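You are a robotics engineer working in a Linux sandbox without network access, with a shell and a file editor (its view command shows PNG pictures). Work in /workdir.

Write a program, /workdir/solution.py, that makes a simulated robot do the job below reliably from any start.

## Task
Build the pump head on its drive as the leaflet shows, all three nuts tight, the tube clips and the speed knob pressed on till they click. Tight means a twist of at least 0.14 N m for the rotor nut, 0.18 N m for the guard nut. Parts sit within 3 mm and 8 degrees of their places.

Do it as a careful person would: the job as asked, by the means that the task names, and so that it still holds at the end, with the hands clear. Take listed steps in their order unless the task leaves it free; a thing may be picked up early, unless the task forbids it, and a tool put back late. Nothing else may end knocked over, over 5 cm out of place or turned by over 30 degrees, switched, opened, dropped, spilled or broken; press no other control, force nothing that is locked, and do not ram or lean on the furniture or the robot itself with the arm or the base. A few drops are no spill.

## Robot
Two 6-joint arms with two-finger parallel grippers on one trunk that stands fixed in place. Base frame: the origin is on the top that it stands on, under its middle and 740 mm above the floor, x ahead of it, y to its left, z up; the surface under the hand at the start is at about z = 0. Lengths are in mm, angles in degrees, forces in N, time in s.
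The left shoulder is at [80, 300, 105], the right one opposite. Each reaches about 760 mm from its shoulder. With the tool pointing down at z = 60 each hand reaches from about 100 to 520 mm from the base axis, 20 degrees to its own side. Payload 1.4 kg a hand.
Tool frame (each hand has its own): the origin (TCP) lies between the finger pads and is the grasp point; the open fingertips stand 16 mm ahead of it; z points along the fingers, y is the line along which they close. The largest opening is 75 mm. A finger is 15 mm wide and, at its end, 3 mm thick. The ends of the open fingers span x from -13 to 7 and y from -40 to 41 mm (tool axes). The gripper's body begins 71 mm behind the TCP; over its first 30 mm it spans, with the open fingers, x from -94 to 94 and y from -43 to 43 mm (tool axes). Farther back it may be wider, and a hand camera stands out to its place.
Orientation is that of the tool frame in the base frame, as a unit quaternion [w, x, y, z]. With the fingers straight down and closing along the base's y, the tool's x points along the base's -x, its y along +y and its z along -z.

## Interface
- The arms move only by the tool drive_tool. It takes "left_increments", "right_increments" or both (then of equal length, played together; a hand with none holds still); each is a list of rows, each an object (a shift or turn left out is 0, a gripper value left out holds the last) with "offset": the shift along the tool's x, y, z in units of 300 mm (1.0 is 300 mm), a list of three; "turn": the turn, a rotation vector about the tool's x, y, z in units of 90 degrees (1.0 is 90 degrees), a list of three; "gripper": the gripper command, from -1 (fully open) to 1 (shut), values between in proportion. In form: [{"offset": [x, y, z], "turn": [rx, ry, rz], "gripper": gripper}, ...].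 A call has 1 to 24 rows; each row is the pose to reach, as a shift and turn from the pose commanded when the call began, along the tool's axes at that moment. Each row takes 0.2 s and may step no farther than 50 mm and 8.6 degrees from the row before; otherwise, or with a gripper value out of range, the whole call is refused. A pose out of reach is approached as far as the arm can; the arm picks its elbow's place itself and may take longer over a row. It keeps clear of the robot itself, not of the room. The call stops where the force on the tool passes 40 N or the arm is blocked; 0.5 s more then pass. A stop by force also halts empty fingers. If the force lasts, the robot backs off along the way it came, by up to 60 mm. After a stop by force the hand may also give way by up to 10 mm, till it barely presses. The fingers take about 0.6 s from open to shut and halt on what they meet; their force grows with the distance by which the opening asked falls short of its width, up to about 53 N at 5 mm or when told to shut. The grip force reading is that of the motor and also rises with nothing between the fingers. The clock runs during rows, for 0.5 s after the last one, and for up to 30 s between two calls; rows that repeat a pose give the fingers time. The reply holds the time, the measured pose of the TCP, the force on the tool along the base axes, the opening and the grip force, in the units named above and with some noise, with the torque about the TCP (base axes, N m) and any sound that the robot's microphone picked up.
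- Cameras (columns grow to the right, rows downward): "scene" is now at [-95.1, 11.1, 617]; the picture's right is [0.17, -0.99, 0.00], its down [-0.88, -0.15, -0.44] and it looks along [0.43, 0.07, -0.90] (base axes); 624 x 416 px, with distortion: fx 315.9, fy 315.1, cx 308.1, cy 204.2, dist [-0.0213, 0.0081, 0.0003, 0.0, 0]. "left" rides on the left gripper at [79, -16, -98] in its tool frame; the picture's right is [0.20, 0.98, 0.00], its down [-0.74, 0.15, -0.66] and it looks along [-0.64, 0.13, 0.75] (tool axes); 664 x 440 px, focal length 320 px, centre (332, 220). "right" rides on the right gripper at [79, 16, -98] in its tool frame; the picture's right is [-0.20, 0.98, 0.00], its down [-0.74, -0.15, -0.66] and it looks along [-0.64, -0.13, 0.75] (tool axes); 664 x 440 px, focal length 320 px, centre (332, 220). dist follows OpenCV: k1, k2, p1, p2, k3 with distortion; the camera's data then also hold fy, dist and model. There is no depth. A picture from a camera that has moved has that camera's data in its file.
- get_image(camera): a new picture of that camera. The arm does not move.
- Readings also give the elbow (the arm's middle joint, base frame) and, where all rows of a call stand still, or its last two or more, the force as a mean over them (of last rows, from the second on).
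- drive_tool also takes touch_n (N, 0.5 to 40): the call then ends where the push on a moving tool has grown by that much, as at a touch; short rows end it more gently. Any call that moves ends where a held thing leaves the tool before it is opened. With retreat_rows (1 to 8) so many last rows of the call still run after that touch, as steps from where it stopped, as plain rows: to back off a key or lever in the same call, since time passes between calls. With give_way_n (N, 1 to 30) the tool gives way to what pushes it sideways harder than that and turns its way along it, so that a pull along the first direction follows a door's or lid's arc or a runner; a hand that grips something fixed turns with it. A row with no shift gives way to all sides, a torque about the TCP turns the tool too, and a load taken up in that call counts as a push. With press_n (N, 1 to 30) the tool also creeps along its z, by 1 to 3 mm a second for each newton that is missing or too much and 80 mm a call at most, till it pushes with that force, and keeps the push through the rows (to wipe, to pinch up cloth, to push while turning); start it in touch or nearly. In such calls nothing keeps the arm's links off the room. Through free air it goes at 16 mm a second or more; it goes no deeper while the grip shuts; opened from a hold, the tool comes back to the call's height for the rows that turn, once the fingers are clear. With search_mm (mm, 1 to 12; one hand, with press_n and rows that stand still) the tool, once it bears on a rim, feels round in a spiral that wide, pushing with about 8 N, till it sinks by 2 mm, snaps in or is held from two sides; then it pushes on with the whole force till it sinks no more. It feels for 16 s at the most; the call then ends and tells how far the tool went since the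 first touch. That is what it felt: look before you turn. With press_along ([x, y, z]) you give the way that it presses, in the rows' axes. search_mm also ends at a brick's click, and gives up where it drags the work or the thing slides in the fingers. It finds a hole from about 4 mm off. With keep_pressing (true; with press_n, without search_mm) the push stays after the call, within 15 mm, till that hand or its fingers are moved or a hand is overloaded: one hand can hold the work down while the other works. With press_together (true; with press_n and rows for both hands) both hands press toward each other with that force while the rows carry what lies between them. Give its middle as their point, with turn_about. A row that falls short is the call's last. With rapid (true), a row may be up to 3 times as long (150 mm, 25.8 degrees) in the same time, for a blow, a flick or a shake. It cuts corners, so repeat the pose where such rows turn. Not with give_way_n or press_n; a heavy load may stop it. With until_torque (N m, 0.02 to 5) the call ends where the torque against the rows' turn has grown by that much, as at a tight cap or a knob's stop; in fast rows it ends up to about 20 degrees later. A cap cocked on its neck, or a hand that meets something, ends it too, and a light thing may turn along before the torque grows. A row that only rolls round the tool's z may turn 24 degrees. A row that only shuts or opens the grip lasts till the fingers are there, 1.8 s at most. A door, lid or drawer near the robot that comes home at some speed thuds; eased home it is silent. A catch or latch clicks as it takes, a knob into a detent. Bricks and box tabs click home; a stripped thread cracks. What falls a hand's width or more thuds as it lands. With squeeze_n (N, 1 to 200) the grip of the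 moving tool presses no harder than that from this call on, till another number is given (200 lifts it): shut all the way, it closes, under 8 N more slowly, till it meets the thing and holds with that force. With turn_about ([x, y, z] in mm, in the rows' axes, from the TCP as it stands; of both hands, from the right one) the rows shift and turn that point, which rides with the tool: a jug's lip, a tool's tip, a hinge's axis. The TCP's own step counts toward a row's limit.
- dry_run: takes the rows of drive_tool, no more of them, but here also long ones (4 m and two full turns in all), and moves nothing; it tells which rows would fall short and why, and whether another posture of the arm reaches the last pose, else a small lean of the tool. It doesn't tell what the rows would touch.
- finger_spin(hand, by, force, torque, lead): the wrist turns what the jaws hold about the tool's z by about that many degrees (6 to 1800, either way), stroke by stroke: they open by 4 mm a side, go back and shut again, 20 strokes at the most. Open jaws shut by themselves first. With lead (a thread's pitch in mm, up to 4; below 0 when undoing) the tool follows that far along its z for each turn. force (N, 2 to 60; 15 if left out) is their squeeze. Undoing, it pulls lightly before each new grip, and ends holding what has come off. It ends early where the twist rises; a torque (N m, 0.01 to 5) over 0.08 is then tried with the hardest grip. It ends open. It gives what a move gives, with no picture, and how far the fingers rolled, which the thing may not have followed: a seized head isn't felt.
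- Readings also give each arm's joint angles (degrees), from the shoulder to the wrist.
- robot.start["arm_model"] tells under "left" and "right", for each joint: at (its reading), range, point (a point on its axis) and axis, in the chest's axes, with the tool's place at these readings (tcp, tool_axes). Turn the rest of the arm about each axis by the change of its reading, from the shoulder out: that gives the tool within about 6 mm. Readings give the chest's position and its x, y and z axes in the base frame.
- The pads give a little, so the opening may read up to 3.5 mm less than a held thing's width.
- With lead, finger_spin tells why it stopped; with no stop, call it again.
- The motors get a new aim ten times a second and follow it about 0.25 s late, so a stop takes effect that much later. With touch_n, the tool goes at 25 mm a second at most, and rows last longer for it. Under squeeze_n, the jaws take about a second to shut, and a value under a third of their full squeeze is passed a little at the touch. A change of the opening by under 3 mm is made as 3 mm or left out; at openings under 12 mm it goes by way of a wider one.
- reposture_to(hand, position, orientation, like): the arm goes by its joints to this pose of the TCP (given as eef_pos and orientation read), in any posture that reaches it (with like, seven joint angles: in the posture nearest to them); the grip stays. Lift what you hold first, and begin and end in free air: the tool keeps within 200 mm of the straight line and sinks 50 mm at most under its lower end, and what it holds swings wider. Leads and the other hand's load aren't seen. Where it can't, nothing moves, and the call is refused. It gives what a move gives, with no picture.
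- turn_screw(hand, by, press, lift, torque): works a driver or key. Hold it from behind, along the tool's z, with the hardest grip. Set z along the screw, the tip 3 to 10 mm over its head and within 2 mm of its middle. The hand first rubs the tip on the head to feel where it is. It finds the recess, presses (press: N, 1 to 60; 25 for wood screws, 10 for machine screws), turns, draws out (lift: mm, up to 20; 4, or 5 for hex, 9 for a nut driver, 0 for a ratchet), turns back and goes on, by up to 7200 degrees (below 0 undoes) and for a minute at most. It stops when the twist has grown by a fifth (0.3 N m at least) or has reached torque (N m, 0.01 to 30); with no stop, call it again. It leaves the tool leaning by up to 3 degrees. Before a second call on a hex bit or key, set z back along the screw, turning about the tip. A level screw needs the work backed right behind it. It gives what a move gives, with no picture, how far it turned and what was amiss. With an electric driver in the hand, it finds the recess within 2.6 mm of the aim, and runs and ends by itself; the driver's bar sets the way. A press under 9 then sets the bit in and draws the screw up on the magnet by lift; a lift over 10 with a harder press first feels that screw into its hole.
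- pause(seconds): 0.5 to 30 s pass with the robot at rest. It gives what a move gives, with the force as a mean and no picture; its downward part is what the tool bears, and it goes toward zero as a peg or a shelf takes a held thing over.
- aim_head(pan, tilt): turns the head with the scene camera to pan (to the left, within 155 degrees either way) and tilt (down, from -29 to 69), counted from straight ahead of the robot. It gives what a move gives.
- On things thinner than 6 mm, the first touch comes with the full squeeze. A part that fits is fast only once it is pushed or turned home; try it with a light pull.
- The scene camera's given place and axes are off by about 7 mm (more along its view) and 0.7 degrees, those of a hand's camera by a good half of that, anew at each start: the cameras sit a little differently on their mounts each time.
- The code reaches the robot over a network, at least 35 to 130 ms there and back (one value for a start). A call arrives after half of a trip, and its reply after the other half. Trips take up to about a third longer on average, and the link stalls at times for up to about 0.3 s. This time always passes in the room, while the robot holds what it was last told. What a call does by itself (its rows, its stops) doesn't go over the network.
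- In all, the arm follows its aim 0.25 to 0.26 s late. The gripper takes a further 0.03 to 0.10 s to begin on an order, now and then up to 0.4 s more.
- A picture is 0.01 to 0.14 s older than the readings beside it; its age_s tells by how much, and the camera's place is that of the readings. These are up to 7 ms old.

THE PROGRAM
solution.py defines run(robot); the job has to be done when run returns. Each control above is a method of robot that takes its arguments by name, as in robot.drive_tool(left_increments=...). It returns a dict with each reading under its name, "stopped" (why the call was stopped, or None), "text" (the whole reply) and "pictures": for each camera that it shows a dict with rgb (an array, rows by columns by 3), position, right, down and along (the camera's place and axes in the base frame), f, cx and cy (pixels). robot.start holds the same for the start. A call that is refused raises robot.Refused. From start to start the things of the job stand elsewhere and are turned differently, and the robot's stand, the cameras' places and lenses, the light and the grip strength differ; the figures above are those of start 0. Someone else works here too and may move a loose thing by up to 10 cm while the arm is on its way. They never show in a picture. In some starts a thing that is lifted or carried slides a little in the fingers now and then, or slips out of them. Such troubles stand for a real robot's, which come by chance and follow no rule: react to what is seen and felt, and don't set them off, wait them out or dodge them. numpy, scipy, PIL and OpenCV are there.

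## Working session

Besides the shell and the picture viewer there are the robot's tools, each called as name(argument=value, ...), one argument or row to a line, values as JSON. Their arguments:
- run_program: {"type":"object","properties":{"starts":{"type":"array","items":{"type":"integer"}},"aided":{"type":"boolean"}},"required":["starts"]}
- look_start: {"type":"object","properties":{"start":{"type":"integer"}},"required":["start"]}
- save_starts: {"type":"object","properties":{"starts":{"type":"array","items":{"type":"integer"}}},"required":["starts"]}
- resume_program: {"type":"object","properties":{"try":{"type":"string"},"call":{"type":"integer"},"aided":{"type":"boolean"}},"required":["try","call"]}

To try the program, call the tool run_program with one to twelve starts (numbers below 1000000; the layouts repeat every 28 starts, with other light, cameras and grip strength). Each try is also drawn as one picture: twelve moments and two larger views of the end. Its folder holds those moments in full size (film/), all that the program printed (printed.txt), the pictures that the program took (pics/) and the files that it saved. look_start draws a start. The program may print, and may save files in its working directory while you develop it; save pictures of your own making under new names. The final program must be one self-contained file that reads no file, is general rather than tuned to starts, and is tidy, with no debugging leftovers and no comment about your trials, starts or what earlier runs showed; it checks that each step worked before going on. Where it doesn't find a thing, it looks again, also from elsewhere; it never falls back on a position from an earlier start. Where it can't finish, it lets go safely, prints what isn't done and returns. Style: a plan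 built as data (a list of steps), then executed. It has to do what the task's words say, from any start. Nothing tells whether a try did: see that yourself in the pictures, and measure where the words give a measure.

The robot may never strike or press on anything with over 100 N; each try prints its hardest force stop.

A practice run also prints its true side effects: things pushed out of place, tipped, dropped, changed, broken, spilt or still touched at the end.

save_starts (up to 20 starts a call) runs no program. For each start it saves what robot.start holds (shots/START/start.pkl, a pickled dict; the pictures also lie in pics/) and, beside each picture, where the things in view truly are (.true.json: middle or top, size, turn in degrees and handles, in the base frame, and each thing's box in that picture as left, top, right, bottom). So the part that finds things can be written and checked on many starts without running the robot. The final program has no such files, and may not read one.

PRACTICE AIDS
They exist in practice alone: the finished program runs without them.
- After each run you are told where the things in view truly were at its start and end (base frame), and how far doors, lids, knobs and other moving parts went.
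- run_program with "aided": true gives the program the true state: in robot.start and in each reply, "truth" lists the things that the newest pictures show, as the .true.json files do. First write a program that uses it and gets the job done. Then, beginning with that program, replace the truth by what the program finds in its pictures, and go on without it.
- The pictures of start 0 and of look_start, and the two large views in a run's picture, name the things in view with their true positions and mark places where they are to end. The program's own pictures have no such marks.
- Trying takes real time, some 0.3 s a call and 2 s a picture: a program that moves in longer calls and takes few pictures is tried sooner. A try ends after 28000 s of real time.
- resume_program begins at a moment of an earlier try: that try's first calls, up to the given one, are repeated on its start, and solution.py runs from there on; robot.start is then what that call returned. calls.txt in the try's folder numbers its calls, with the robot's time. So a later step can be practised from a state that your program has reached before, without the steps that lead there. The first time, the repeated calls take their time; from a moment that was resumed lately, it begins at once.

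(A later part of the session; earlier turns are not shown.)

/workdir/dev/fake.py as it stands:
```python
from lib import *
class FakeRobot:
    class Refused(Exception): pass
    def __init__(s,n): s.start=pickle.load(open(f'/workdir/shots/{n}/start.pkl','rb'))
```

View /workdir/dev/v.png

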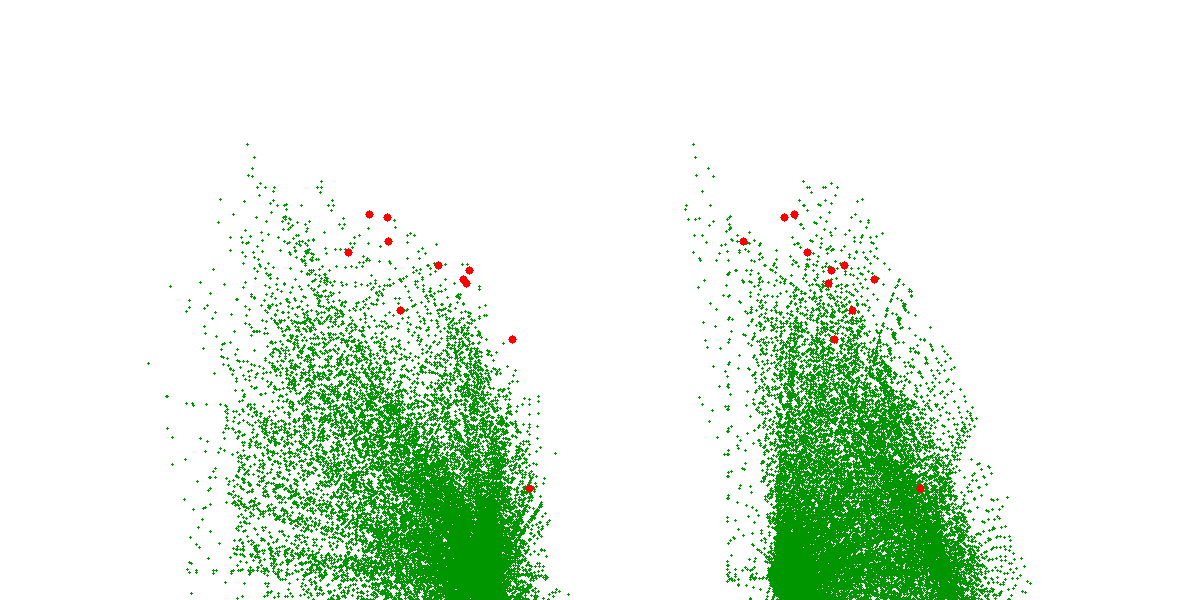

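```bash
cd /workdir && grep -v "  see\|moved \[" runs/026_start397/notes.txt | grep -B8 -A8 "no place" | cut -c1-200; echo; grep -v "moved \[" runs/026_start385/notes.txt | grep -B9 -A8 "no room" | cut -c1-200; echo;  grep -v "  see\|moved \[" runs/026_start413/notes.txt | grep -B5 -A1 "SETB" | cut -c1-200
```

```text
[121 t178 p30] CHECKPOINT 12 121 cpu 35
[124 t182 p31]    identify roller 2 None [('roller 2', 0.69, 0.53, 1.0, 0)] True [ 465.7 -179.5    8. ] tilt 0.0
[127 t186 p32]    identify roller 2 True [('roller 2', 0.74, 0.64, 1.0, 0)] True [ 462.7 -181.4    8.6] tilt 0.0
[127 t186 p32]    identify rotor nut None [('rotor nut', 0.66, 0.59, 0.79, 0)] True [ 481.4 -268.5   25.5] tilt 0.0
[127 t186 p32]    identify red clip None [('red clip', 0.76, 0.64, 0.45, 0)] None [ 355.6 -169.     9.5] tilt 0.0
[127 t186 p32] cost 33.0
[127 t186 p32] leg right (22, (0, 0, 10), 30, 4) 0 7 0 [363.6   12.31  62.8 ]
[135 t197 p33] closed in [ 1.69  0.   -0.97 -0.07  0.37  0.5 ] [-0.2, 0.3, -0.1]
[138 t200 p34] SETBACK there is no place to put the roller 2 down 
[144 t208 p34] set down [-2.06  0.48 -4.37 -0.2   0.12  0.35] [0.0, -0.5, 5.3]
[149 t212 p35]    identify roller 2 True [('roller 2', 0.77, 0.71, 1.0, 0)] True [ 462.2 -179.7    8.6] tilt 0.0
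[149 t212 p35]    identify rotor nut None [('rotor nut', 0.78, 0.59, 0.3, -1)] None [ 481.4 -268.5   25.5] tilt 0.0
[149 t212 p35]    identify red clip None [('red clip', 0.78, 0.59, 1.0, 0)] True [ 355.6 -169.     9.5] tilt 0.0
[149 t212 p35] cost 36.0
[149 t212 p35] leg right (22, (0, 0, 10), 20, 1.5) 0 7 0 [363.62  12.52  62.8 ]
[157 t226 p36] closed in [ 1.03 -0.39  0.78  0.25  0.03  0.02] [-1.9, -1.0, -0.6]
[168 t247 p39]    twice roller 2 [0.63 0.6  0.61 0.6  0.61]

[596 t924 p132]    see l drive True 0.77 0.41 [ 0.8 -0.2 -0.4  0.  -0.1  0.2]
[596 t924 p132]    see l blue clip True 0.58 0.95 [-0.3 -1.3  1.  -0.1  0.3 -0.1]
[596 t924 p132] misfit blue clip [0.23 0.86 0.37]
[596 t924 p132] CHECKPOINT 5 596 cpu 167
[601 t931 p133]    see r board True 0.87 0.58 [ 0.2  0.  -1.1  0.1  0.   0.1]
[601 t931 p133]    see r rack True 0.5 0.22 [ 2.   1.  -0.2  0.  -0.  -0.3]
[601 t931 p133]    identify red clip True [('red clip', 0.76, 0.66, 1.0, 0)] True [ 246.4 -218.1    7.8] tilt 90.0
[601 t931 p133] cost 96.0
[601 t931 p133] leg right (20, (0, 0, 20), -40, 8) 0 7 0 [285.  -39.   -0.2]
[603 t953 p133] SETBACK there is no room for the arm where it is to go 
[607 t956 p134]    see r board True 0.89 0.55 [-0.1 -0.8 -0.5 -0.  -0.   0. ]
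[607 t956 p134]    see r rack True 0.5 0.2 [ 1.   0.9 -0.2  0.  -0.  -0.1]
[607 t956 p134]    identify red clip True [('red clip', 0.75, 0.63, 1.0, 0)] True [ 246.6 -218.1    7.8] tilt 90.0
[607 t956 p134] cost 101.0
[607 t956 p134] leg right (30, (0, 0, 15), 160, 9) 0 7 -20 [212.1  -37.55   9.75]
[613 t986 p135]    see r red clip True 0.73 1.0 [ 0.1  1.5  0.9  0.2  0.  -0.7]
[614 t987 p135] closed in [-0.18 -0.09  0.64  0.26 -0.09  0.19] [0.1, 0.5, 0.2]
[617 t990 p136]    see r red clip True 0.75 0.81 [-0.5  1.2  0.   0.1  0.1 -0.4]

[657 t1018 p156] down 0 [ 0.04  0.29 -1.01  0.28  0.58 -0.06] [-0.5, 0.9, 2.0]
[658 t1021 p156] down 2 [ 0.19  0.06 -1.36  0.31  0.85 -0.07] [-1.4, -1.4, 0.1]
[659 t1024 p156] down 4 [ 0.34  0.06 -1.27  0.4   1.   -0.1 ] [-0.1, -1.6, 0.9]
[665 t1028 p158]    twice blue clip [0.59 0.57 0.57 0.57 0.57]
[671 t1036 p160]    twice blue clip [0.24 0.2  0.2  0.2  0.2 ]
[671 t1036 p160] SETBACK the blue clip has slipped 
[681 t1056 p160] set down [ 0.54  0.3  -0.89 -0.01 -0.08  0.23] [-0.3, 0.2, 0.7]
--
[713 t1109 p167] down 2 [ 0.49 -0.42 -3.24  0.14  0.48 -0.1 ] [-0.5, 1.4, 1.2]
[714 t1112 p167] down 4 [ 0.33 -0.53 -3.8   0.25  0.9  -0.14] [-0.3, -0.9, 1.4]
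[721 t1120 p169]    twice blue clip [0.4  0.36 0.36 0.35 0.35]
[721 t1120 p169] miss [ 0.78 -0.23  0.94  0.02 -0.25  0.12]
[727 t1128 p171]    twice blue clip [0.24 0.2  0.2  0.2  0.2 ]
[727 t1128 p171] SETBACK the blue clip has slipped 
[738 t1149 p171] set down [1.41 0.51 0.76 0.07 0.16 0.37] [-0.1, -0.4, 0.5]
```

```bash
cd /workdir && grep -v "  see\|moved \[" runs/026_start405/notes.txt | sed -n '/CHECKPOINT 2 /,/CHECKPOINT 1 /p' | grep -v "stroke\|height\|creep\|twice\|miss " | cut -c1-200 | head -50; cat dev/t_chain.py dev/world.py
```

```text
[834 t1326 p163] CHECKPOINT 2 834 cpu 202
[837 t1328 p164]    identify guard nut 2 None [('knob', 0.69, 0.65, 0.95, 0), ('guard nut 2', 0.49, 0.47, 0.91, 0)] None [ 272.4 -313.    12.6] tilt 0.0
[840 t1332 p165]    identify guard nut 2 None [('knob', 0.76, 0.59, 0.98, 1), ('guard nut 2', 0.38, 0.33, 1.0, -1)] True
[843 t1336 p166]    search guard nut 2:MISSING
[846 t1342 p167]    search guard nut 2:439,-191
[851 t1352 p168]    identify guard nut 2 False [('knob', 0.23, 0.06, 1.0, 0), ('guard nut 2', 0.51, 0.02, 0.83, 0)] None [ 438.6 -191.     9.3] tilt 0.0
[854 t1355 p169]    identify guard nut 2 False [('knob', 0.24, 0.07, 0.8, 1), ('guard nut 2', 0.46, 0.07, 0.82, 0)] None [ 438.6 -191.     9.3] tilt 0.0
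[857 t1360 p170]    identify guard nut 2 False [('knob', 0.38, 0.15, 1.0, 0), ('guard nut 2', 0.53, 0.07, 1.0, 0)] None [ 438.6 -191.     9.3] tilt 0.0
[860 t1364 p171]    search guard nut 2:MISSING
[863 t1370 p172]    search guard nut 2:MISSING
[868 t1381 p173]    search guard nut 2:MISSING
[873 t1392 p174]    search guard nut 2:MISSING
[878 t1404 p175]    search guard nut 2:MISSING
[881 t1411 p176]    search guard nut 2:MISSING
[884 t1414 p177]    search guard nut 2:MISSING
[887 t1417 p178]    search guard nut 2:MISSING
[892 t1429 p179]    search guard nut 2:MISSING
[895 t1433 p180]    search guard nut 2:MISSING
[900 t1446 p181]    search guard nut 2:MISSING
[906 t1461 p182]    search guard nut 2:MISSING
[909 t1467 p183]    search guard nut 2:MISSING
[909 t1467 p183] SETBACK the guard nut 2 is nowhere to be seen 
[913 t1476 p184]    search guard nut 2:MISSING
[916 t1482 p185]    search guard nut 2:MISSING
[919 t1488 p186]    search guard nut 2:MISSING
[922 t1496 p187]    search guard nut 2:MISSING
[925 t1501 p188]    search guard nut 2:MISSING
[928 t1506 p189]    search guard nut 2:545,-263
[931 t1510 p190]    identify guard nut 2 None [('knob', 0.37, 0.1, 0.56, 1), ('guard nut 2', 0.58, 0.05, 0.32, 0)] None [ 544.6 -263.2    9. ] tilt 0.0
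[934 t1514 p191]    identify guard nut 2 False [('knob', 0.3, 0.02, 0.25, 0), ('guard nut 2', 0.43, 0.06, 0.45, 0)] None [ 544.6 -263.2    9. ] tilt 0.0
[937 t1519 p192]    identify guard nut 2 False [('knob', 0.33, 0.16, 0.35, -1), ('guard nut 2', 0.5, 0.07, 0.78, 0)] None [ 544.6 -263.2    9. ] tilt 0.0
[940 t1523 p193]    search guard nut 2:MISSING
[943 t1530 p194]    search guard nut 2:MISSING
[948 t1538 p195]    search guard nut 2:459,-180
[953 t1548 p196]    identify guard nut 2 False [('knob', 0.28, 0.21, 0.68, 0), ('guard nut 2', 0.58, 0.12, 1.0, 0)] None [ 459.1 -179.8    9. ] tilt 0.0
[956 t1552 p197]    identify guard nut 2 False [('knob', 0.32, 0.08, 1.0, 0), ('guard nut 2', 0.54, 0.06, 1.0, 0)] None [ 459.1 -179.8    9. ] tilt 0.0
[960 t1561 p198]    identify guard nut 2 None [('knob', 0.67, 0.38, 0.68, 0), ('guard nut 2', 0.53, 0.1, 1.0, 0)] None [ 459.1 -179.8    9. ] tilt 0.0
[963 t1567 p199]    search guard nut 2:MISSING
[966 t1573 p200]    search guard nut 2:MISSING
[971 t1582 p201]    search guard nut 2:280,-329
[974 t1586 p202]    identify guard nut 2 False [('knob', 0.69, 0.63, 0.96, 1), ('guard nut 2', 0.51, 0.13, 0.61, 0)] True [ 280.2 -328.8   10.3] tilt 0.0
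[977 t1589 p203]    identify guard nut 2 False [('knob', 0.78, 0.69, 1.0, 1), ('guard nut 2', 0.52, 0.08, 0.86, 0)] True [ 280.2 -328.8   10.3] tilt 0.0
[980 t1593 p204]    identify guard nut 2 False [('knob', 0.67, 0.57, 0.97, 1), ('guard nut 2', 0.53, 0.15, 0.78, 0)] True [ 280.2 -328.8   10.3] tilt 0.0
[983 t1598 p205]    search guard nut 2:MISSING
[986 t1603 p206]    search guard nut 2:MISSING
[991 t1613 p207]    search guard nut 2:273,-290
[996 t1621 p208]    identify guard nut 2 None [('knob', 0.75, 0.72, 0.94, 0), ('guard nut 2', 0.53, 0.5, 0.7, 0)] None [ 273.3 -290.2   12.9] tilt 0.0
[999 t1626 p209]    identify guard nut 2 False [('knob', 0.76, 0.61, 0.98, 1), ('guard nut 2', 0.62, 0.09, 0.64, 0)] True [ 273.3 -290.2   12.9] tilt 0.0
[1002 t1632 p210]    identify guard nut 2 False [('knob', 0.63, 0.59, 0.93, 1), ('guard nut 2', 0.45, 0.0, 0.59, 0)] True [ 273.3 -290.2   12.9] tilt 0.0
[1005 t1635 p211]    search guard nut 2:MISSING
from world import *
import lib; lib.note=print
def chain(n,name):
    b=world(n)
    for s in PLAN:
        if s.part==name: break
        mount(b,s)
    t=b.named(name); end=seat_site(seat_of(b,s)); print('==',n,name)
    for _ in range(5):
        leg=next_leg(b,t,end)
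        if leg is None: print('none'); return
        g=t.kind.grasps[leg.grasp]; P=skewed(t,leg.skew)@leg.take.turn@g.pose; Q=leg.site.pose@leg.put.turn@g.pose@rot_y(-leg.put.lean)
        wt=lambda P: (round(np.degrees(np.arctan2(-P[2,0],-P[2,2]))),leg.arm.solve(P).round().astype(int).tolist())
        print(' ',leg.arm.hand,g[1:],'skew',leg.skew,'take',wt(P),round(leg.take.cost),leg.take.gap,'put',wt(Q),round(leg.put.cost),'lean',leg.put.lean,leg.site.pose[:3,3].round(),leg.site.pose[2,:3].round())
        if leg.site is end: return
        t.put(leg.site.pose,np.ones(6))
for a in sys.argv[1:]: n,name=a.split(':'); chain(int(n),name.replace('_',' '))
from fake import *
N={'pump drive':'drive','pump rotor':'rotor','rotor plate':'plate','roller':'roller','rotor nut':'brass nut','guard nut':'black nut','tube track':'track','rotor guard':'guard','speed knob':'knob','blue tube clip':'blue clip','red tube clip':'red clip'}
W=pickle.load(open('/workdir/dev/world.pkl','rb'))
def world(n,flip=0):
    b=Bench(FakeRobot(n),PARTS); w=W[n]
    for a in b.arms: a.joints=parked(a); a.command=tool_pose(a.hand,a.joints)
    for k,v in w['fix'].items():
        if k!='drive': b.named(k).put(v if (n,k)!=(15,'leaflet') else shift(505,150,0)@rot_z(-6),np.ones(6))
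    for t in w['T']:
        if t['name'] not in N: continue
        th=next(x for x in b.things if x.kind is KINDS[N[t['name']]] and not x.known)
        tilt=t['tilt']; turn=np.eye(4)
        if tilt>10:
            if 'clip' in th.name: turn=rot_z(180*flip)@(rot_x(180) if tilt>150 else rot_x(90) if t['foot_top_z'][1]-t['foot_top_z'][0]<18.5 else rot_y(90))
            else: turn=rot_z(180*flip)@rot_y(tilt)
        st=resting(th.shape,turn); z=t['centre'][2]-apply(st,th.shape.centre)[2]
        if th.name=='drive' or abs(z)<3: z=0
        th.put(shift(*t['centre'][:2],z)@rot_z(t['yaw'])@st,np.ones(6)); th.seen_close=True
        if th.name=='guard': b.stand=th.pose
    return b
def seat_of(b,s): return Seat(b.named(s.parent),s.pose,s.entry)
def mount(b,s): b.named(s.part).put(s.pose,np.ones(6),b.named(s.parent))
```

```bash
cd /workdir && grep "p3[34]\]" runs/026_start397/notes.txt | cut -c1-160; sed -n '/CHECKPOINT 6 /,/CHECKPOINT 5 /p' runs/026_start413/notes.txt | grep -v "see . \(drive\|leaf\|board\|rack\)" | cut -c1-150 | head -64; grep -v "  see\|moved \[" runs/026_start405/notes.txt | sed -n '/p211\]/,/CHECKPOINT 1 /p' | grep "search\|ident" | cut -c1-200 | head -8;  python - <<'E'
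import cv2,numpy as np
f=lambda r,n: cv2.resize(cv2.imread(f'/workdir/runs/026_start{r}/o{n:03d}.jpg'),(664,440))
ims=[f(397,34),f(413,155),f(413,156),f(413,159),f(413,160),f(405,166)]
cv2.imwrite('/workdir/dev/v.png',np.vstack([np.hstack(ims[i:i+2]) for i in (0,2,4)]))
E
```

```text
[134 t195 p33]    see r roller 2 True 0.67 1.0 [-0.7  0.3  1.   0.  -0.6  0. ]
[135 t197 p33] closed in [ 1.69  0.   -0.97 -0.07  0.37  0.5 ] [-0.2, 0.3, -0.1]
[138 t200 p34]    see r roller 2 True 0.6 0.71 [ 4.2  0.1 21.4  0.3 10.2  0. ]
[138 t200 p34] SETBACK there is no place to put the roller 2 down 
[144 t208 p34] set down [-2.06  0.48 -4.37 -0.2   0.12  0.35] [0.0, -0.5, 5.3]
[470 t722 p107] CHECKPOINT 6 470 cpu 121
[473 t725 p108]    search blue clip:MISSING
[476 t731 p109]    search blue clip:MISSING
[481 t739 p110]    search blue clip:MISSING
[484 t743 p111]    search blue clip:MISSING
[487 t747 p112]    search blue clip:MISSING
[490 t751 p113]    search blue clip:MISSING
[493 t753 p114]    search blue clip:MISSING
[496 t756 p115]    search blue clip:MISSING
[499 t760 p116]    search blue clip:MISSING
[505 t770 p117]    search blue clip:599,-181
[508 t775 p118]    identify blue clip None [('blue clip', 0.67, 0.6, 1.0, 0)] True [ 598.7 -181.3    7.3] tilt 0.0
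[511 t779 p119]    identify blue clip True [('blue clip', 0.73, 0.65, 1.0, 0)] True [ 599.  -181.3    7.6] tilt 91.0
[511 t779 p119] cost 128.0
[511 t779 p119] leg right (20, (0, 0, 20), -50, 4) 0 7 -10 [242.9  -36.     7.65]
[517 t798 p120]    see r blue clip True 0.67 1.0 [ 2.1 -0.5  2.6 -0.4 -0.8  0.1]
[519 t801 p120] closed in [ 0.84  0.19 -1.69  0.13  0.16  0.09] [1.1, -0.1, 0.0]
[522 t805 p121]    see r blue clip True 0.64 0.65 [-0.1  1.1  2.5 -0.8  0.1 -0.2]
[526 t813 p121] set down [-1.11 -0.57 -0.96  0.07 -0.2   0.23] [-0.9, 1.4, 3.7]
[531 t818 p122]    identify blue clip True [('blue clip', 0.78, 0.71, 1.0, 0)] True [229.1 -36.2   9.4] tilt 89.0
[531 t818 p122] cost 64.0
[531 t818 p122] leg right (20, (0, 0, 20), 55, 8) 0 7 0 [409.47  72.69  56.29]
[538 t839 p123]    see r blue clip True 0.77 1.0 [-0.5 -0.2 -1.  -0.3 -0.4  1.2]
[540 t841 p123] closed in [ 1.48 -0.68  0.06  0.17 -0.06  0.6 ] [0.1, -0.2, -0.1]
[543 t844 p124]    see r blue clip True 0.76 0.72 [-0.1 -2.5  0.7  0.2 -0.7  0.4]
[552 t861 p126]    twice blue clip [0.75 0.72 0.72 0.73 0.72]
[552 t861 p126]    moved [ 0.   0.4 -0.1 -0.5 -0.   0.1]
[557 t868 p128]    twice blue clip [0.48 0.45 0.45 0.45 0.45]
[557 t868 p128]    moved [-0.  -0.1 -0.  -0.1  0.   0. ]
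[557 t868 p128] miss [-0.05 -0.01 -0.56 -0.13 -0.16  0.19]
[558 t871 p128] down 0 [ 0.13 -0.64 -1.89  0.08  0.53  0.03] [-1.5, -1.8, 0.4]
[559 t874 p128] down 2 [ 0.27 -0.1  -1.66  0.23  0.6  -0.08] [-1.1, 0.0, -0.3]
[560 t877 p128] down 4 [ 0.25  0.09 -1.55  0.36  0.83 -0.24] [-0.9, -1.0, 0.2]
[567 t885 p130]    twice blue clip [0.51 0.47 0.47 0.47 0.47]
[567 t885 p130]    moved [-0.  -0.  -0.  -0.1 -0.   0. ]
[567 t885 p130] miss [ 0.35 -0.96 -2.16 -0.37 -0.43  0.33]
[573 t894 p132]    twice blue clip [0.51 0.47 0.47 0.47 0.47]
[573 t894 p132]    moved [ 0.   0.  -0.  -0.1  0.   0. ]
[573 t894 p132] miss [ 0.43  0.84 -1.21  0.29 -0.21  0.03]
[578 t900 p134]    twice blue clip [0.51 0.47 0.47 0.47 0.47]
[578 t900 p134]    moved [ 0.   0.1 -0.  -0.1  0.   0. ]
[578 t900 p134] miss [-0.28  0.78 -0.64  0.18 -0.12 -0.08]
[584 t908 p136]    twice blue clip [0.49 0.45 0.45 0.45 0.45]
[584 t908 p136]    moved [-0. -0. -0. -0. -0.  0.]
[584 t908 p136] miss [-1.27  0.29  1.47  0.05 -0.01  0.08]
[585 t910 p136] down 0 [ 0.07 -0.38 -1.78  0.44  0.48 -0.2 ] [-0.4, 1.3, 3.1]
[586 t913 p136] down 2 [ 0.01 -0.38 -2.01  0.43  0.58 -0.15] [-1.3, 0.0, 2.0]
[587 t916 p136] down 4 [ 0.28 -0.32 -2.35  0.39  0.94 -0.34] [-1.0, -1.0, 0.7]
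[594 t925 p138]    twice blue clip [0.48 0.44 0.44 0.44 0.44]
[594 t925 p138]    moved [ 0.  0. -0. -0.  0.  0.]
[594 t925 p138] miss [-0.44  0.41 -0.42  0.02 -0.19  0.09]
[600 t933 p140]    twice blue clip [0.48 0.44 0.44 0.44 0.44]
[600 t933 p140]    moved [ 0.  0. -0. -0. -0.  0.]
[600 t933 p140] miss [-0.3   0.85  1.15  0.27 -0.12  0.12]
[603 t936 p142]    twice blue clip [0.46 0.44 0.44 0.44 0.44]
[603 t936 p142]    moved [ 0.   0.1 -0.  -0.   0.   0. ]
[603 t936 p142] miss [-1.26 -0.27 -0.43  0.19  0.18  0.19]
[609 t944 p144]    twice blue clip [0.48 0.45 0.45 0.45 0.45]
[609 t944 p144]    moved [-0. -0. -0. -0. -0.  0.]
[609 t944 p144] miss [-1.14  0.05 -0.02 -0.04  0.09  0.31]
[610 t947 p144] down 0 [-0.49 -0.06 -0.75  0.18  0.28 -0.09] [-0.4, 0.9, 1.2]
[611 t950 p144] down 2 [-0.06  0.06 -1.25  0.16  0.44 -0.14] [-0.2, 1.6, 1.4]
[612 t953 p144] down 4 [-0.31  0.07 -1.06  0.39  0.71 -0.13] [-0.7, -0.4, -0.4]
[619 t960 p146]    twice blue clip [0.39 0.34 0.34 0.34 0.34]
[1005 t1635 p211]    search guard nut 2:MISSING
[1008 t1642 p212]    search guard nut 2:274,-291
[1013 t1650 p213]    identify guard nut 2 None [('knob', 0.77, 0.72, 0.94, 0), ('guard nut 2', 0.42, 0.07, 0.73, 0)] None [ 273.5 -290.8   13.2] tilt 0.0
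[1016 t1653 p214]    identify guard nut 2 False [('knob', 0.78, 0.66, 1.0, 1), ('guard nut 2', 0.5, 0.07, 0.78, 0)] True [ 273.5 -290.8   13.2] tilt 0.0
[1019 t1658 p215]    identify guard nut 2 False [('knob', 0.62, 0.55, 0.88, 1), ('guard nut 2', 0.46, 0.07, 0.59, 0)] True [ 273.5 -290.8   13.2] tilt 0.0
[1022 t1662 p216]    search guard nut 2:411,-344
[1025 t1666 p217]    identify guard nut 2 True [('knob', 0.58, 0.49, 0.72, 0), ('guard nut 2', 0.75, 0.68, 0.8, 0)] True [ 413.5 -350.2   13.1] tilt 63.0
```

View /workdir/dev/v.png

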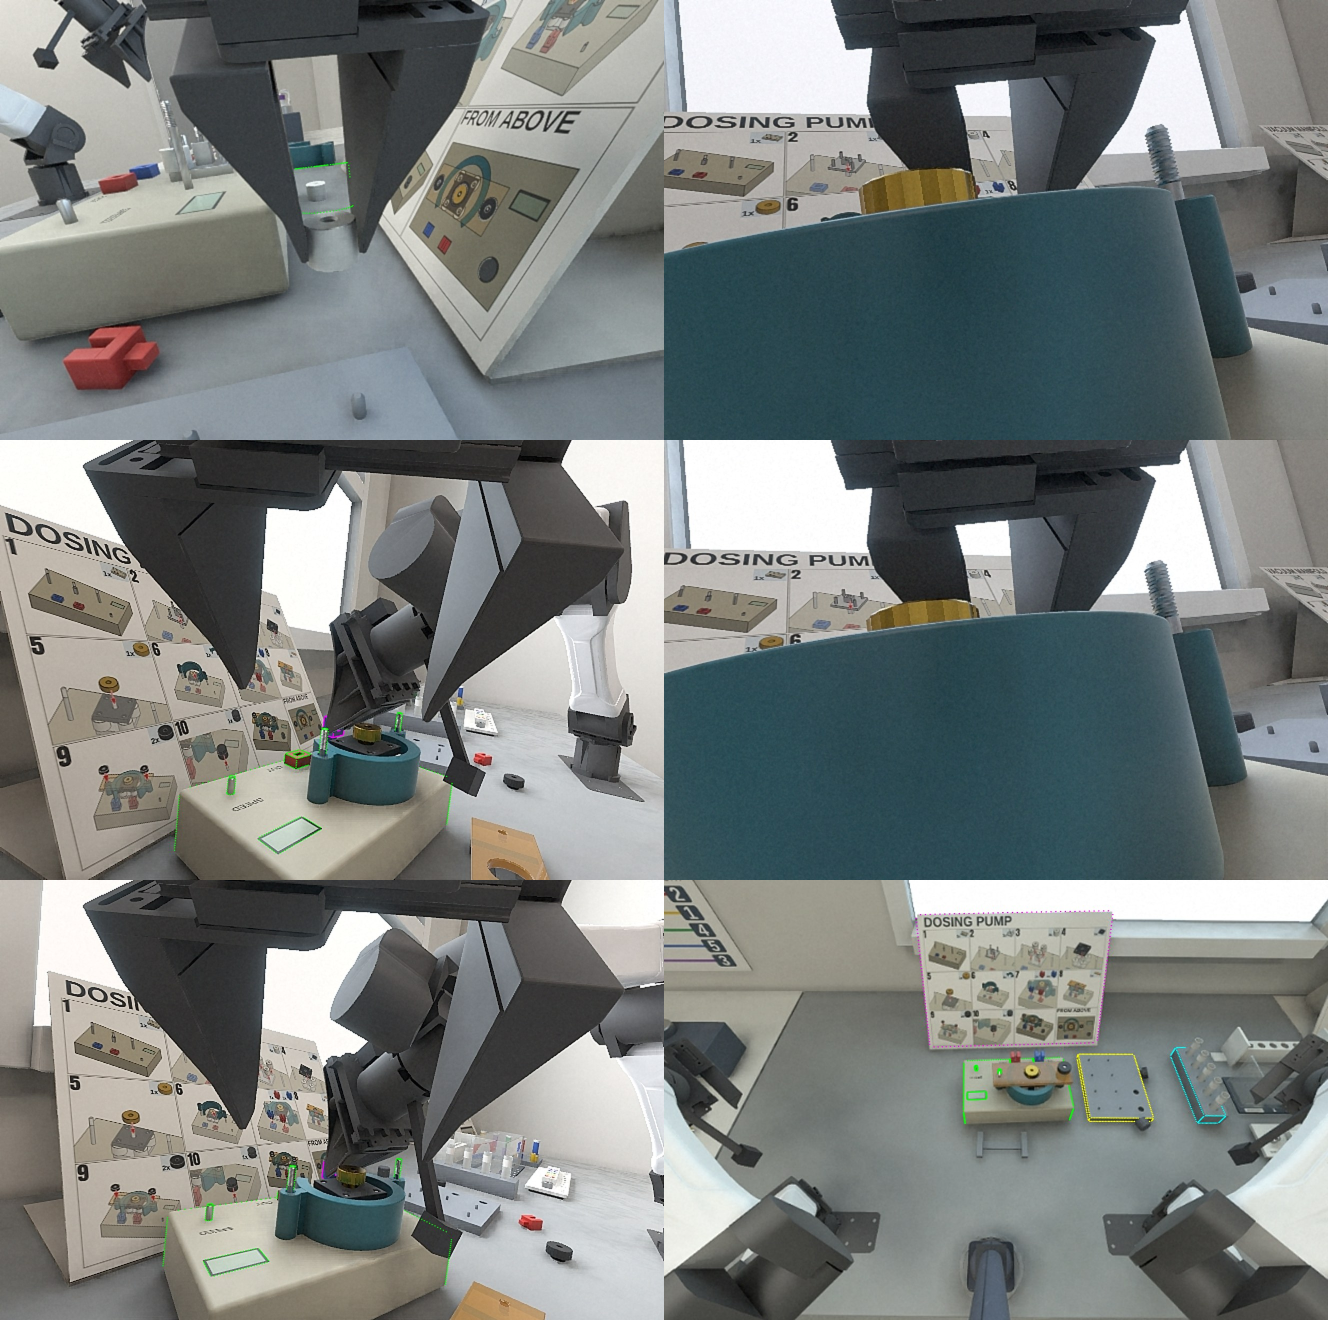

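```bash
cd /workdir; ls; wc -l src/*; cat build.sh; cat dev/ed.py
```

```text
build.sh
clean_021.py
dev
pics
runs
shots
solution.py
src
src_016
src_019
src_020
src_021
src_026
start0
   193 src/a_geometry.py
   135 src/b_shape.py
   243 src/c_models.py
   172 src/d_vision.py
   169 src/da_survey.py
   184 src/e_filter.py
   257 src/f_arm.py
   122 src/g_space.py
   490 src/h_bench.py
   194 src/j_carry.py
   561 src/k_skills.py
    75 src/m_plan.py
  2795 total
#!/bin/bash
# build.sh [tail.py]: with a tail, a development build; without, the clean one
cd /workdir
if [ -n "$1" ]; then cat src/*.py dev/hooks.py dev/base.py $1 > solution.py
else cat src/*.py | grep -v '^ *\(note\|checkpoint\)(.*)$' > solution.py; python dev/lint.py; fi
python -c "import ast;ast.parse(open('solution.py').read())" && wc -l solution.py
def sub(f,*pairs):
    f=f if f.endswith('.py') else f'/workdir/src/{f}.py'; s=open(f).read()
    for a,b in pairs:
        if isinstance(a,tuple): i=s.index(a[0]); j=s.index(a[1],i) if a[1] else len(s); s=s[:i]+b+s[j:]
        else:
            assert a in s,(f,a); s=s.replace(a,b)
    open(f,'w').write(s)
```

```bash
cd /workdir; cat src/f_arm.py
```

```text
# ---------------------------------------------------------------- the arms

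class Setback(Exception):
    """An action has not worked out and is to be tried afresh."""


class DriveMoved(Setback):
    """The drive is not where it was."""


class FellShort(Setback):
    """The robot would not let an arm go all the way."""


OPEN = 75.0
ROW_STEP, ROW_TURN, ROWS = 46.0, 8.0, 24
PLAY = np.array([0.09, 0.07, 0.09, 0.12, 0.12, 0.15])
COMPLIANCE = np.array([0.72, 0.72, 0.72, 5.2, 5.2, 5.2])
TYPICAL_POSTURE = np.array([0.0, 25, 10, -40, 0, 0])
ARM_ERRORS = (((1, 1, 1, 2.7, 2.7, 2.7), 0), ((0, 0.03, 0.06, 0.1, 0.35, 0), (0, 0.04, 0.1, 0.17, 0.6, 0)),
              ((7, 5, 4, 0.5, 0.5, 0.1), 0), (PLAY, 0), ((3, 3, 3, 0.4, 0.4, 0.4), 0))
PRELOAD, GREATEST_LAG = np.array([0.7, 1.0, 1.3, 1.2, 1.0, 1.0]), 3.5


class Link:
    """The calls to the robot, and its newest readings."""

    def __init__(self, robot):
        self.robot, self.readings, self.sounds = robot, robot.start, []

    def call(self, name, **arguments):
        try:
            reply = getattr(self.robot, name)(**arguments)
        except self.robot.Refused as refusal:
            raise Setback(f"{name} was refused: {refusal}") from refusal
        if "left_eef_pos" in reply:
            self.readings = reply
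        if reply.get("heard"):
            self.sounds.append(str(reply["heard"]))
        return reply

    def picture(self, camera):
        return Picture(self.call("get_image", camera=camera)["pictures"][camera])


def paced(poses, speed):
    """Shares of a path for rows that start and end gently."""
    distances, angles = gap(poses[:-1], poses[1:])
    effort = np.r_[0, np.cumsum(np.maximum(distances / ROW_STEP, angles / ROW_TURN) + 1e-6)]
    steps = np.r_[0.5, np.ones(max(int(np.ceil(effort[-1] / speed - 0.9)), 0)), 0.4]
    return np.interp(np.cumsum(steps) / steps.sum() * effort[-1], effort, np.arange(len(poses)))


def along(path, places):
    return np.stack([np.interp(places, np.arange(len(path)), column) for column in np.transpose(path)], axis=-1)


class Arm:
    """One arm. Joint angles are those that it reads; poses are true ones, as far as the filter knows them."""

    def __init__(self, link, filter_, hand):
        self.link, self.filter, self.hand = link, filter_, hand
        self.offset, self.flex, self.base, self.play, self.mount = (filter_.add(*error) for error in ARM_ERRORS)
        self.given_mount = inv(self.read_pose()) @ Picture(link.readings["pictures"][hand]).given_pose
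        self.command, self.lag = self.read_pose(), np.zeros(6)
        self.joints = joint_angles(hand, self.command)
        self.held = self.grasp = self.taken_at = None
        self.barred = []

    def doubt(self):
        """Takes the arm's errors to be as uncertain as at first."""
        for block, (sigmas, _) in zip((self.offset, self.flex, self.base, self.play, self.mount), ARM_ERRORS):
            self.filter.renew(block, np.diag(np.square(sigmas)), self.filter.mean[block].copy())

    def reading(self, name):
        return self.link.readings[f"{self.hand}_{name}"]

    def read_pose(self):
        w, x, y, z = self.reading("orientation")
        return frame(Rotation.from_quat([x, y, z, w]).as_matrix(), self.reading("eef_pos"))

    @property
    def opening(self):
        return float(self.reading("opening"))

    @property
    def aim(self):
        """The joint angles at which the present command would come to rest in free air."""
        return joint_angles(self.hand, self.command) + self.lag

    def _error(self, joints):
        mean = self.filter.mean
        return mean[self.offset] + mean[self.play] + mean[self.flex] * gravity_torques(joints)

    def _footing(self):
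        base = shift(*arm_base(self.hand))
        return Estimate.exact(base) @ self.filter.twist(self.base) @ Estimate.exact(inv(base))

    def frames(self, joints):
        return self._footing().pose @ np.array(link_frames(self.hand, joints + self._error(joints)))

    def solve(self, poses, rounds=1):
        """The joint angles for poses; each round follows the arm's sag more closely."""
        true = joint_angles(self.hand, inv(self._footing().pose) @ poses)
        joints = true - self._error(TYPICAL_POSTURE)
        for _ in range(rounds):
            joints = true - self._error(joints)
        return joints

    def locate(self):
        frames = link_frames(self.hand, self.joints + self._error(self.joints))
        turns = np.array([adjoint(inv(frames[6]) @ frames[i])[:, 3 + JOINT_AXES[i]] for i in range(6)]).T
        slope = np.zeros((6, STATES))
        slope[:, self.offset] = slope[:, self.play] = turns
        slope[:, self.flex] = turns * gravity_torques(self.joints)
        return self._footing() @ Estimate(frames[6], slope)

    @property
    def pose(self):
        return self.frames(self.joints)[6]

    def lens(self):
        """The camera in the tool's frame."""
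        return Estimate.exact(self.given_mount) @ self.filter.twist(self.mount)

    def camera(self):
        return self.locate() @ self.lens()

    def picture(self):
        picture = self.link.picture(self.hand)
        self.joints = joint_angles(self.hand, picture.given_pose @ inv(self.given_mount))
        return picture

    def lose(self):
        thing, self.held = self.held, None
        thing.set_loose()
        return thing

    def balls(self, joints, opening, load=None):
        """Balls that fill the hand with its load, the wrist, and the forearm with the upper arm."""
        frames = self.frames(joints)
        hand = hand_balls(self.hand, opening)
        groups = [(6, hand if load is None else np.concatenate([hand, load]))] + list(LINK_BALLS.items())
        return [np.concatenate([apply(frames[link], balls[:, :3]),
                                np.broadcast_to(balls[:, 3:], frames.shape[1:-2] + (len(balls), 1))], axis=-1)
                for link, balls in groups]

    def _commands(self, rows):
        return tool_pose(self.hand, np.clip(np.asarray(rows) - self.lag, JOINT_LOW, JOINT_HIGH))

    def _increments(self, poses):
        twists = to_twist(inv(self.command) @ poses)
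        for before, turn in zip(twists[:, 3:], twists[1:, 3:]):
            if norm(turn) > 90 and turn @ before < 0:
                turn *= 1 - 360 / norm(turn)
        return [{"offset": (twist[:3] / 300).tolist(), "turn": (twist[3:] / 90).tolist()} for twist in twists]

    def admits(self, rows):
        """Asks the robot whether it would let the arm through these rows, and bars the first that it wouldn't."""
        rows = np.asarray(rows)[np.unique(np.linspace(0, len(rows) - 1, ROWS).round().astype(int))]
        reply = self.link.call("dry_run", **{f"{self.hand}_increments": self._increments(self._commands(rows))})
        objection = re.search(r"would fall short: row (\d+)", reply["text"])
        if objection:
            self.barred.append(rows[int(objection.group(1)) - 1])
        return not objection

    def play_rows(self, rows, opening=None, **options):
        """Runs rows of joint angles; tells whether all of them ran. A row that falls short is a setback."""
        if joint_room(np.asarray(rows)).min() < -12:
            raise Setback("a move is out of the arm's reach")
        poses = self._commands(rows)
        for first in range(0, len(poses), ROWS):
            some = poses[first:first + ROWS]
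            increments = self._increments(some)
            if opening is not None:
                increments[0]["gripper"] = float(np.clip(1 - 2 * opening / OPEN, -1, 1))
            reply = self.link.call("drive_tool", **{f"{self.hand}_increments": increments}, **options)
            before, self.command = self.joints, some[-1]
            self.joints = joint_angles(self.hand, self.read_pose())
            self.filter.fade(self.play, 0.95 * np.exp(-np.abs(self.joints - before).max() / 15), PLAY)
            short = any("out of reach" in key for key in reply)
            if short or reply["stopped"]:
                self.command, self.lag = self.read_pose(), np.zeros(6)
            if short:
                self.barred.append(joint_angles(self.hand, some[-1]))
                raise FellShort("the arm fell short of a pose")
            if self.held and "left the tool" in str(reply["stopped"]):
                raise Setback(f"the {self.lose().name} has slipped out of the fingers")
            if reply["stopped"]:
                return False
        return True

    def rows_through(self, waypoints, speed=1.0):
        """Rows from the present aim through joint angles, slowing down at each of them."""
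        rows, start = [], self.aim
        for end in waypoints:
            path = np.linspace(start, end, 40)
            rows.extend(along(path, paced(tool_pose(self.hand, path), speed)))
            start = end
        return rows

    def move(self, waypoints, opening=None, speed=1.0):
        if not self.play_rows(self.rows_through(waypoints, speed), opening):
            raise Setback("the arm met something on its way")

    def line_rows(self, goal, step):
        """Rows on the straight way from the present aim to a pose."""
        start = self.frames(self.aim)[6]
        distance, angle = gap(start, goal)
        count = int(max(distance / step, angle / (ROW_TURN * min(step / 15, 1)))) + 1
        rows = self.solve(np.array([blend(start, goal, (i + 1) / count) for i in range(count)]))
        if joint_room(rows).min() < 0:
            raise Setback("a straight move is out of the arm's reach")
        return rows

    def slide(self, goal, step=12.0, opening=None):
        if not self.play_rows(self.line_rows(goal, step), opening):
            raise Setback("the hand met something")

    def rise(self, height):
        """Goes straight up by a height, or by as much of it as is in reach."""
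        poses = raised(self.pose, np.arange(3, height + 1, 3))
        in_reach = np.cumprod(joint_room(self.solve(poses)) > 1.5).sum()
        if in_reach:
            with suppress(FellShort):
                self.slide(poses[in_reach - 1], 12)

    def pushing(self, poses, force):
        """The joint angles to aim at for the soft arm to stay at poses while it pushes down with a force."""
        joints = self.solve(poses)
        frames = link_frames(self.hand, joints)
        torques = [np.sum(np.cross(frames[6][..., :3, 3] - link[..., :3, 3], -1e-3 * force * UP) * link[..., :3, axis], axis=-1)
                   for link, axis in zip(frames, JOINT_AXES)]
        return joints + COMPLIANCE * np.stack(torques, axis=-1)

    def grip(self, opening, squeeze=200):
        self.play_rows([self.aim], opening, squeeze_n=squeeze)

    def settle(self, goal, point=(0, 0, 8), tolerance=0.5, tries=4):
        """Comes down onto a pose with the friction of every joint taken up the same way, and learns what is left."""
        joints, above = self.solve(np.array([goal, raised(goal, 7)]))
        rise = np.nan_to_num(above - joints)
        preload = np.where(rise < -0.15, -1, 1) * np.maximum(np.abs(rise), PRELOAD)
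        if joint_room(joints) < 0:
            raise Setback("a pose is out of the arm's reach")
        for _ in range(tries):
            rows = self.rows_through([joints + preload], 0.5) + [joints + preload * share for share in (0.7, 0.45, 0.2, 0)]
            if not self.play_rows(rows):
                raise Setback("the hand met something")
            miss = apply(self.pose, point) - apply(goal, point)
            good = norm(miss * (1, 1, 0.4)) < tolerance and gap(self.pose, goal)[1] < 1.5 * tolerance
            self.lag = np.clip(self.lag + (self.joints - joints) * (1.0 if good else 0.85), -GREATEST_LAG, GREATEST_LAG)
            if good:
                break
        return miss
```

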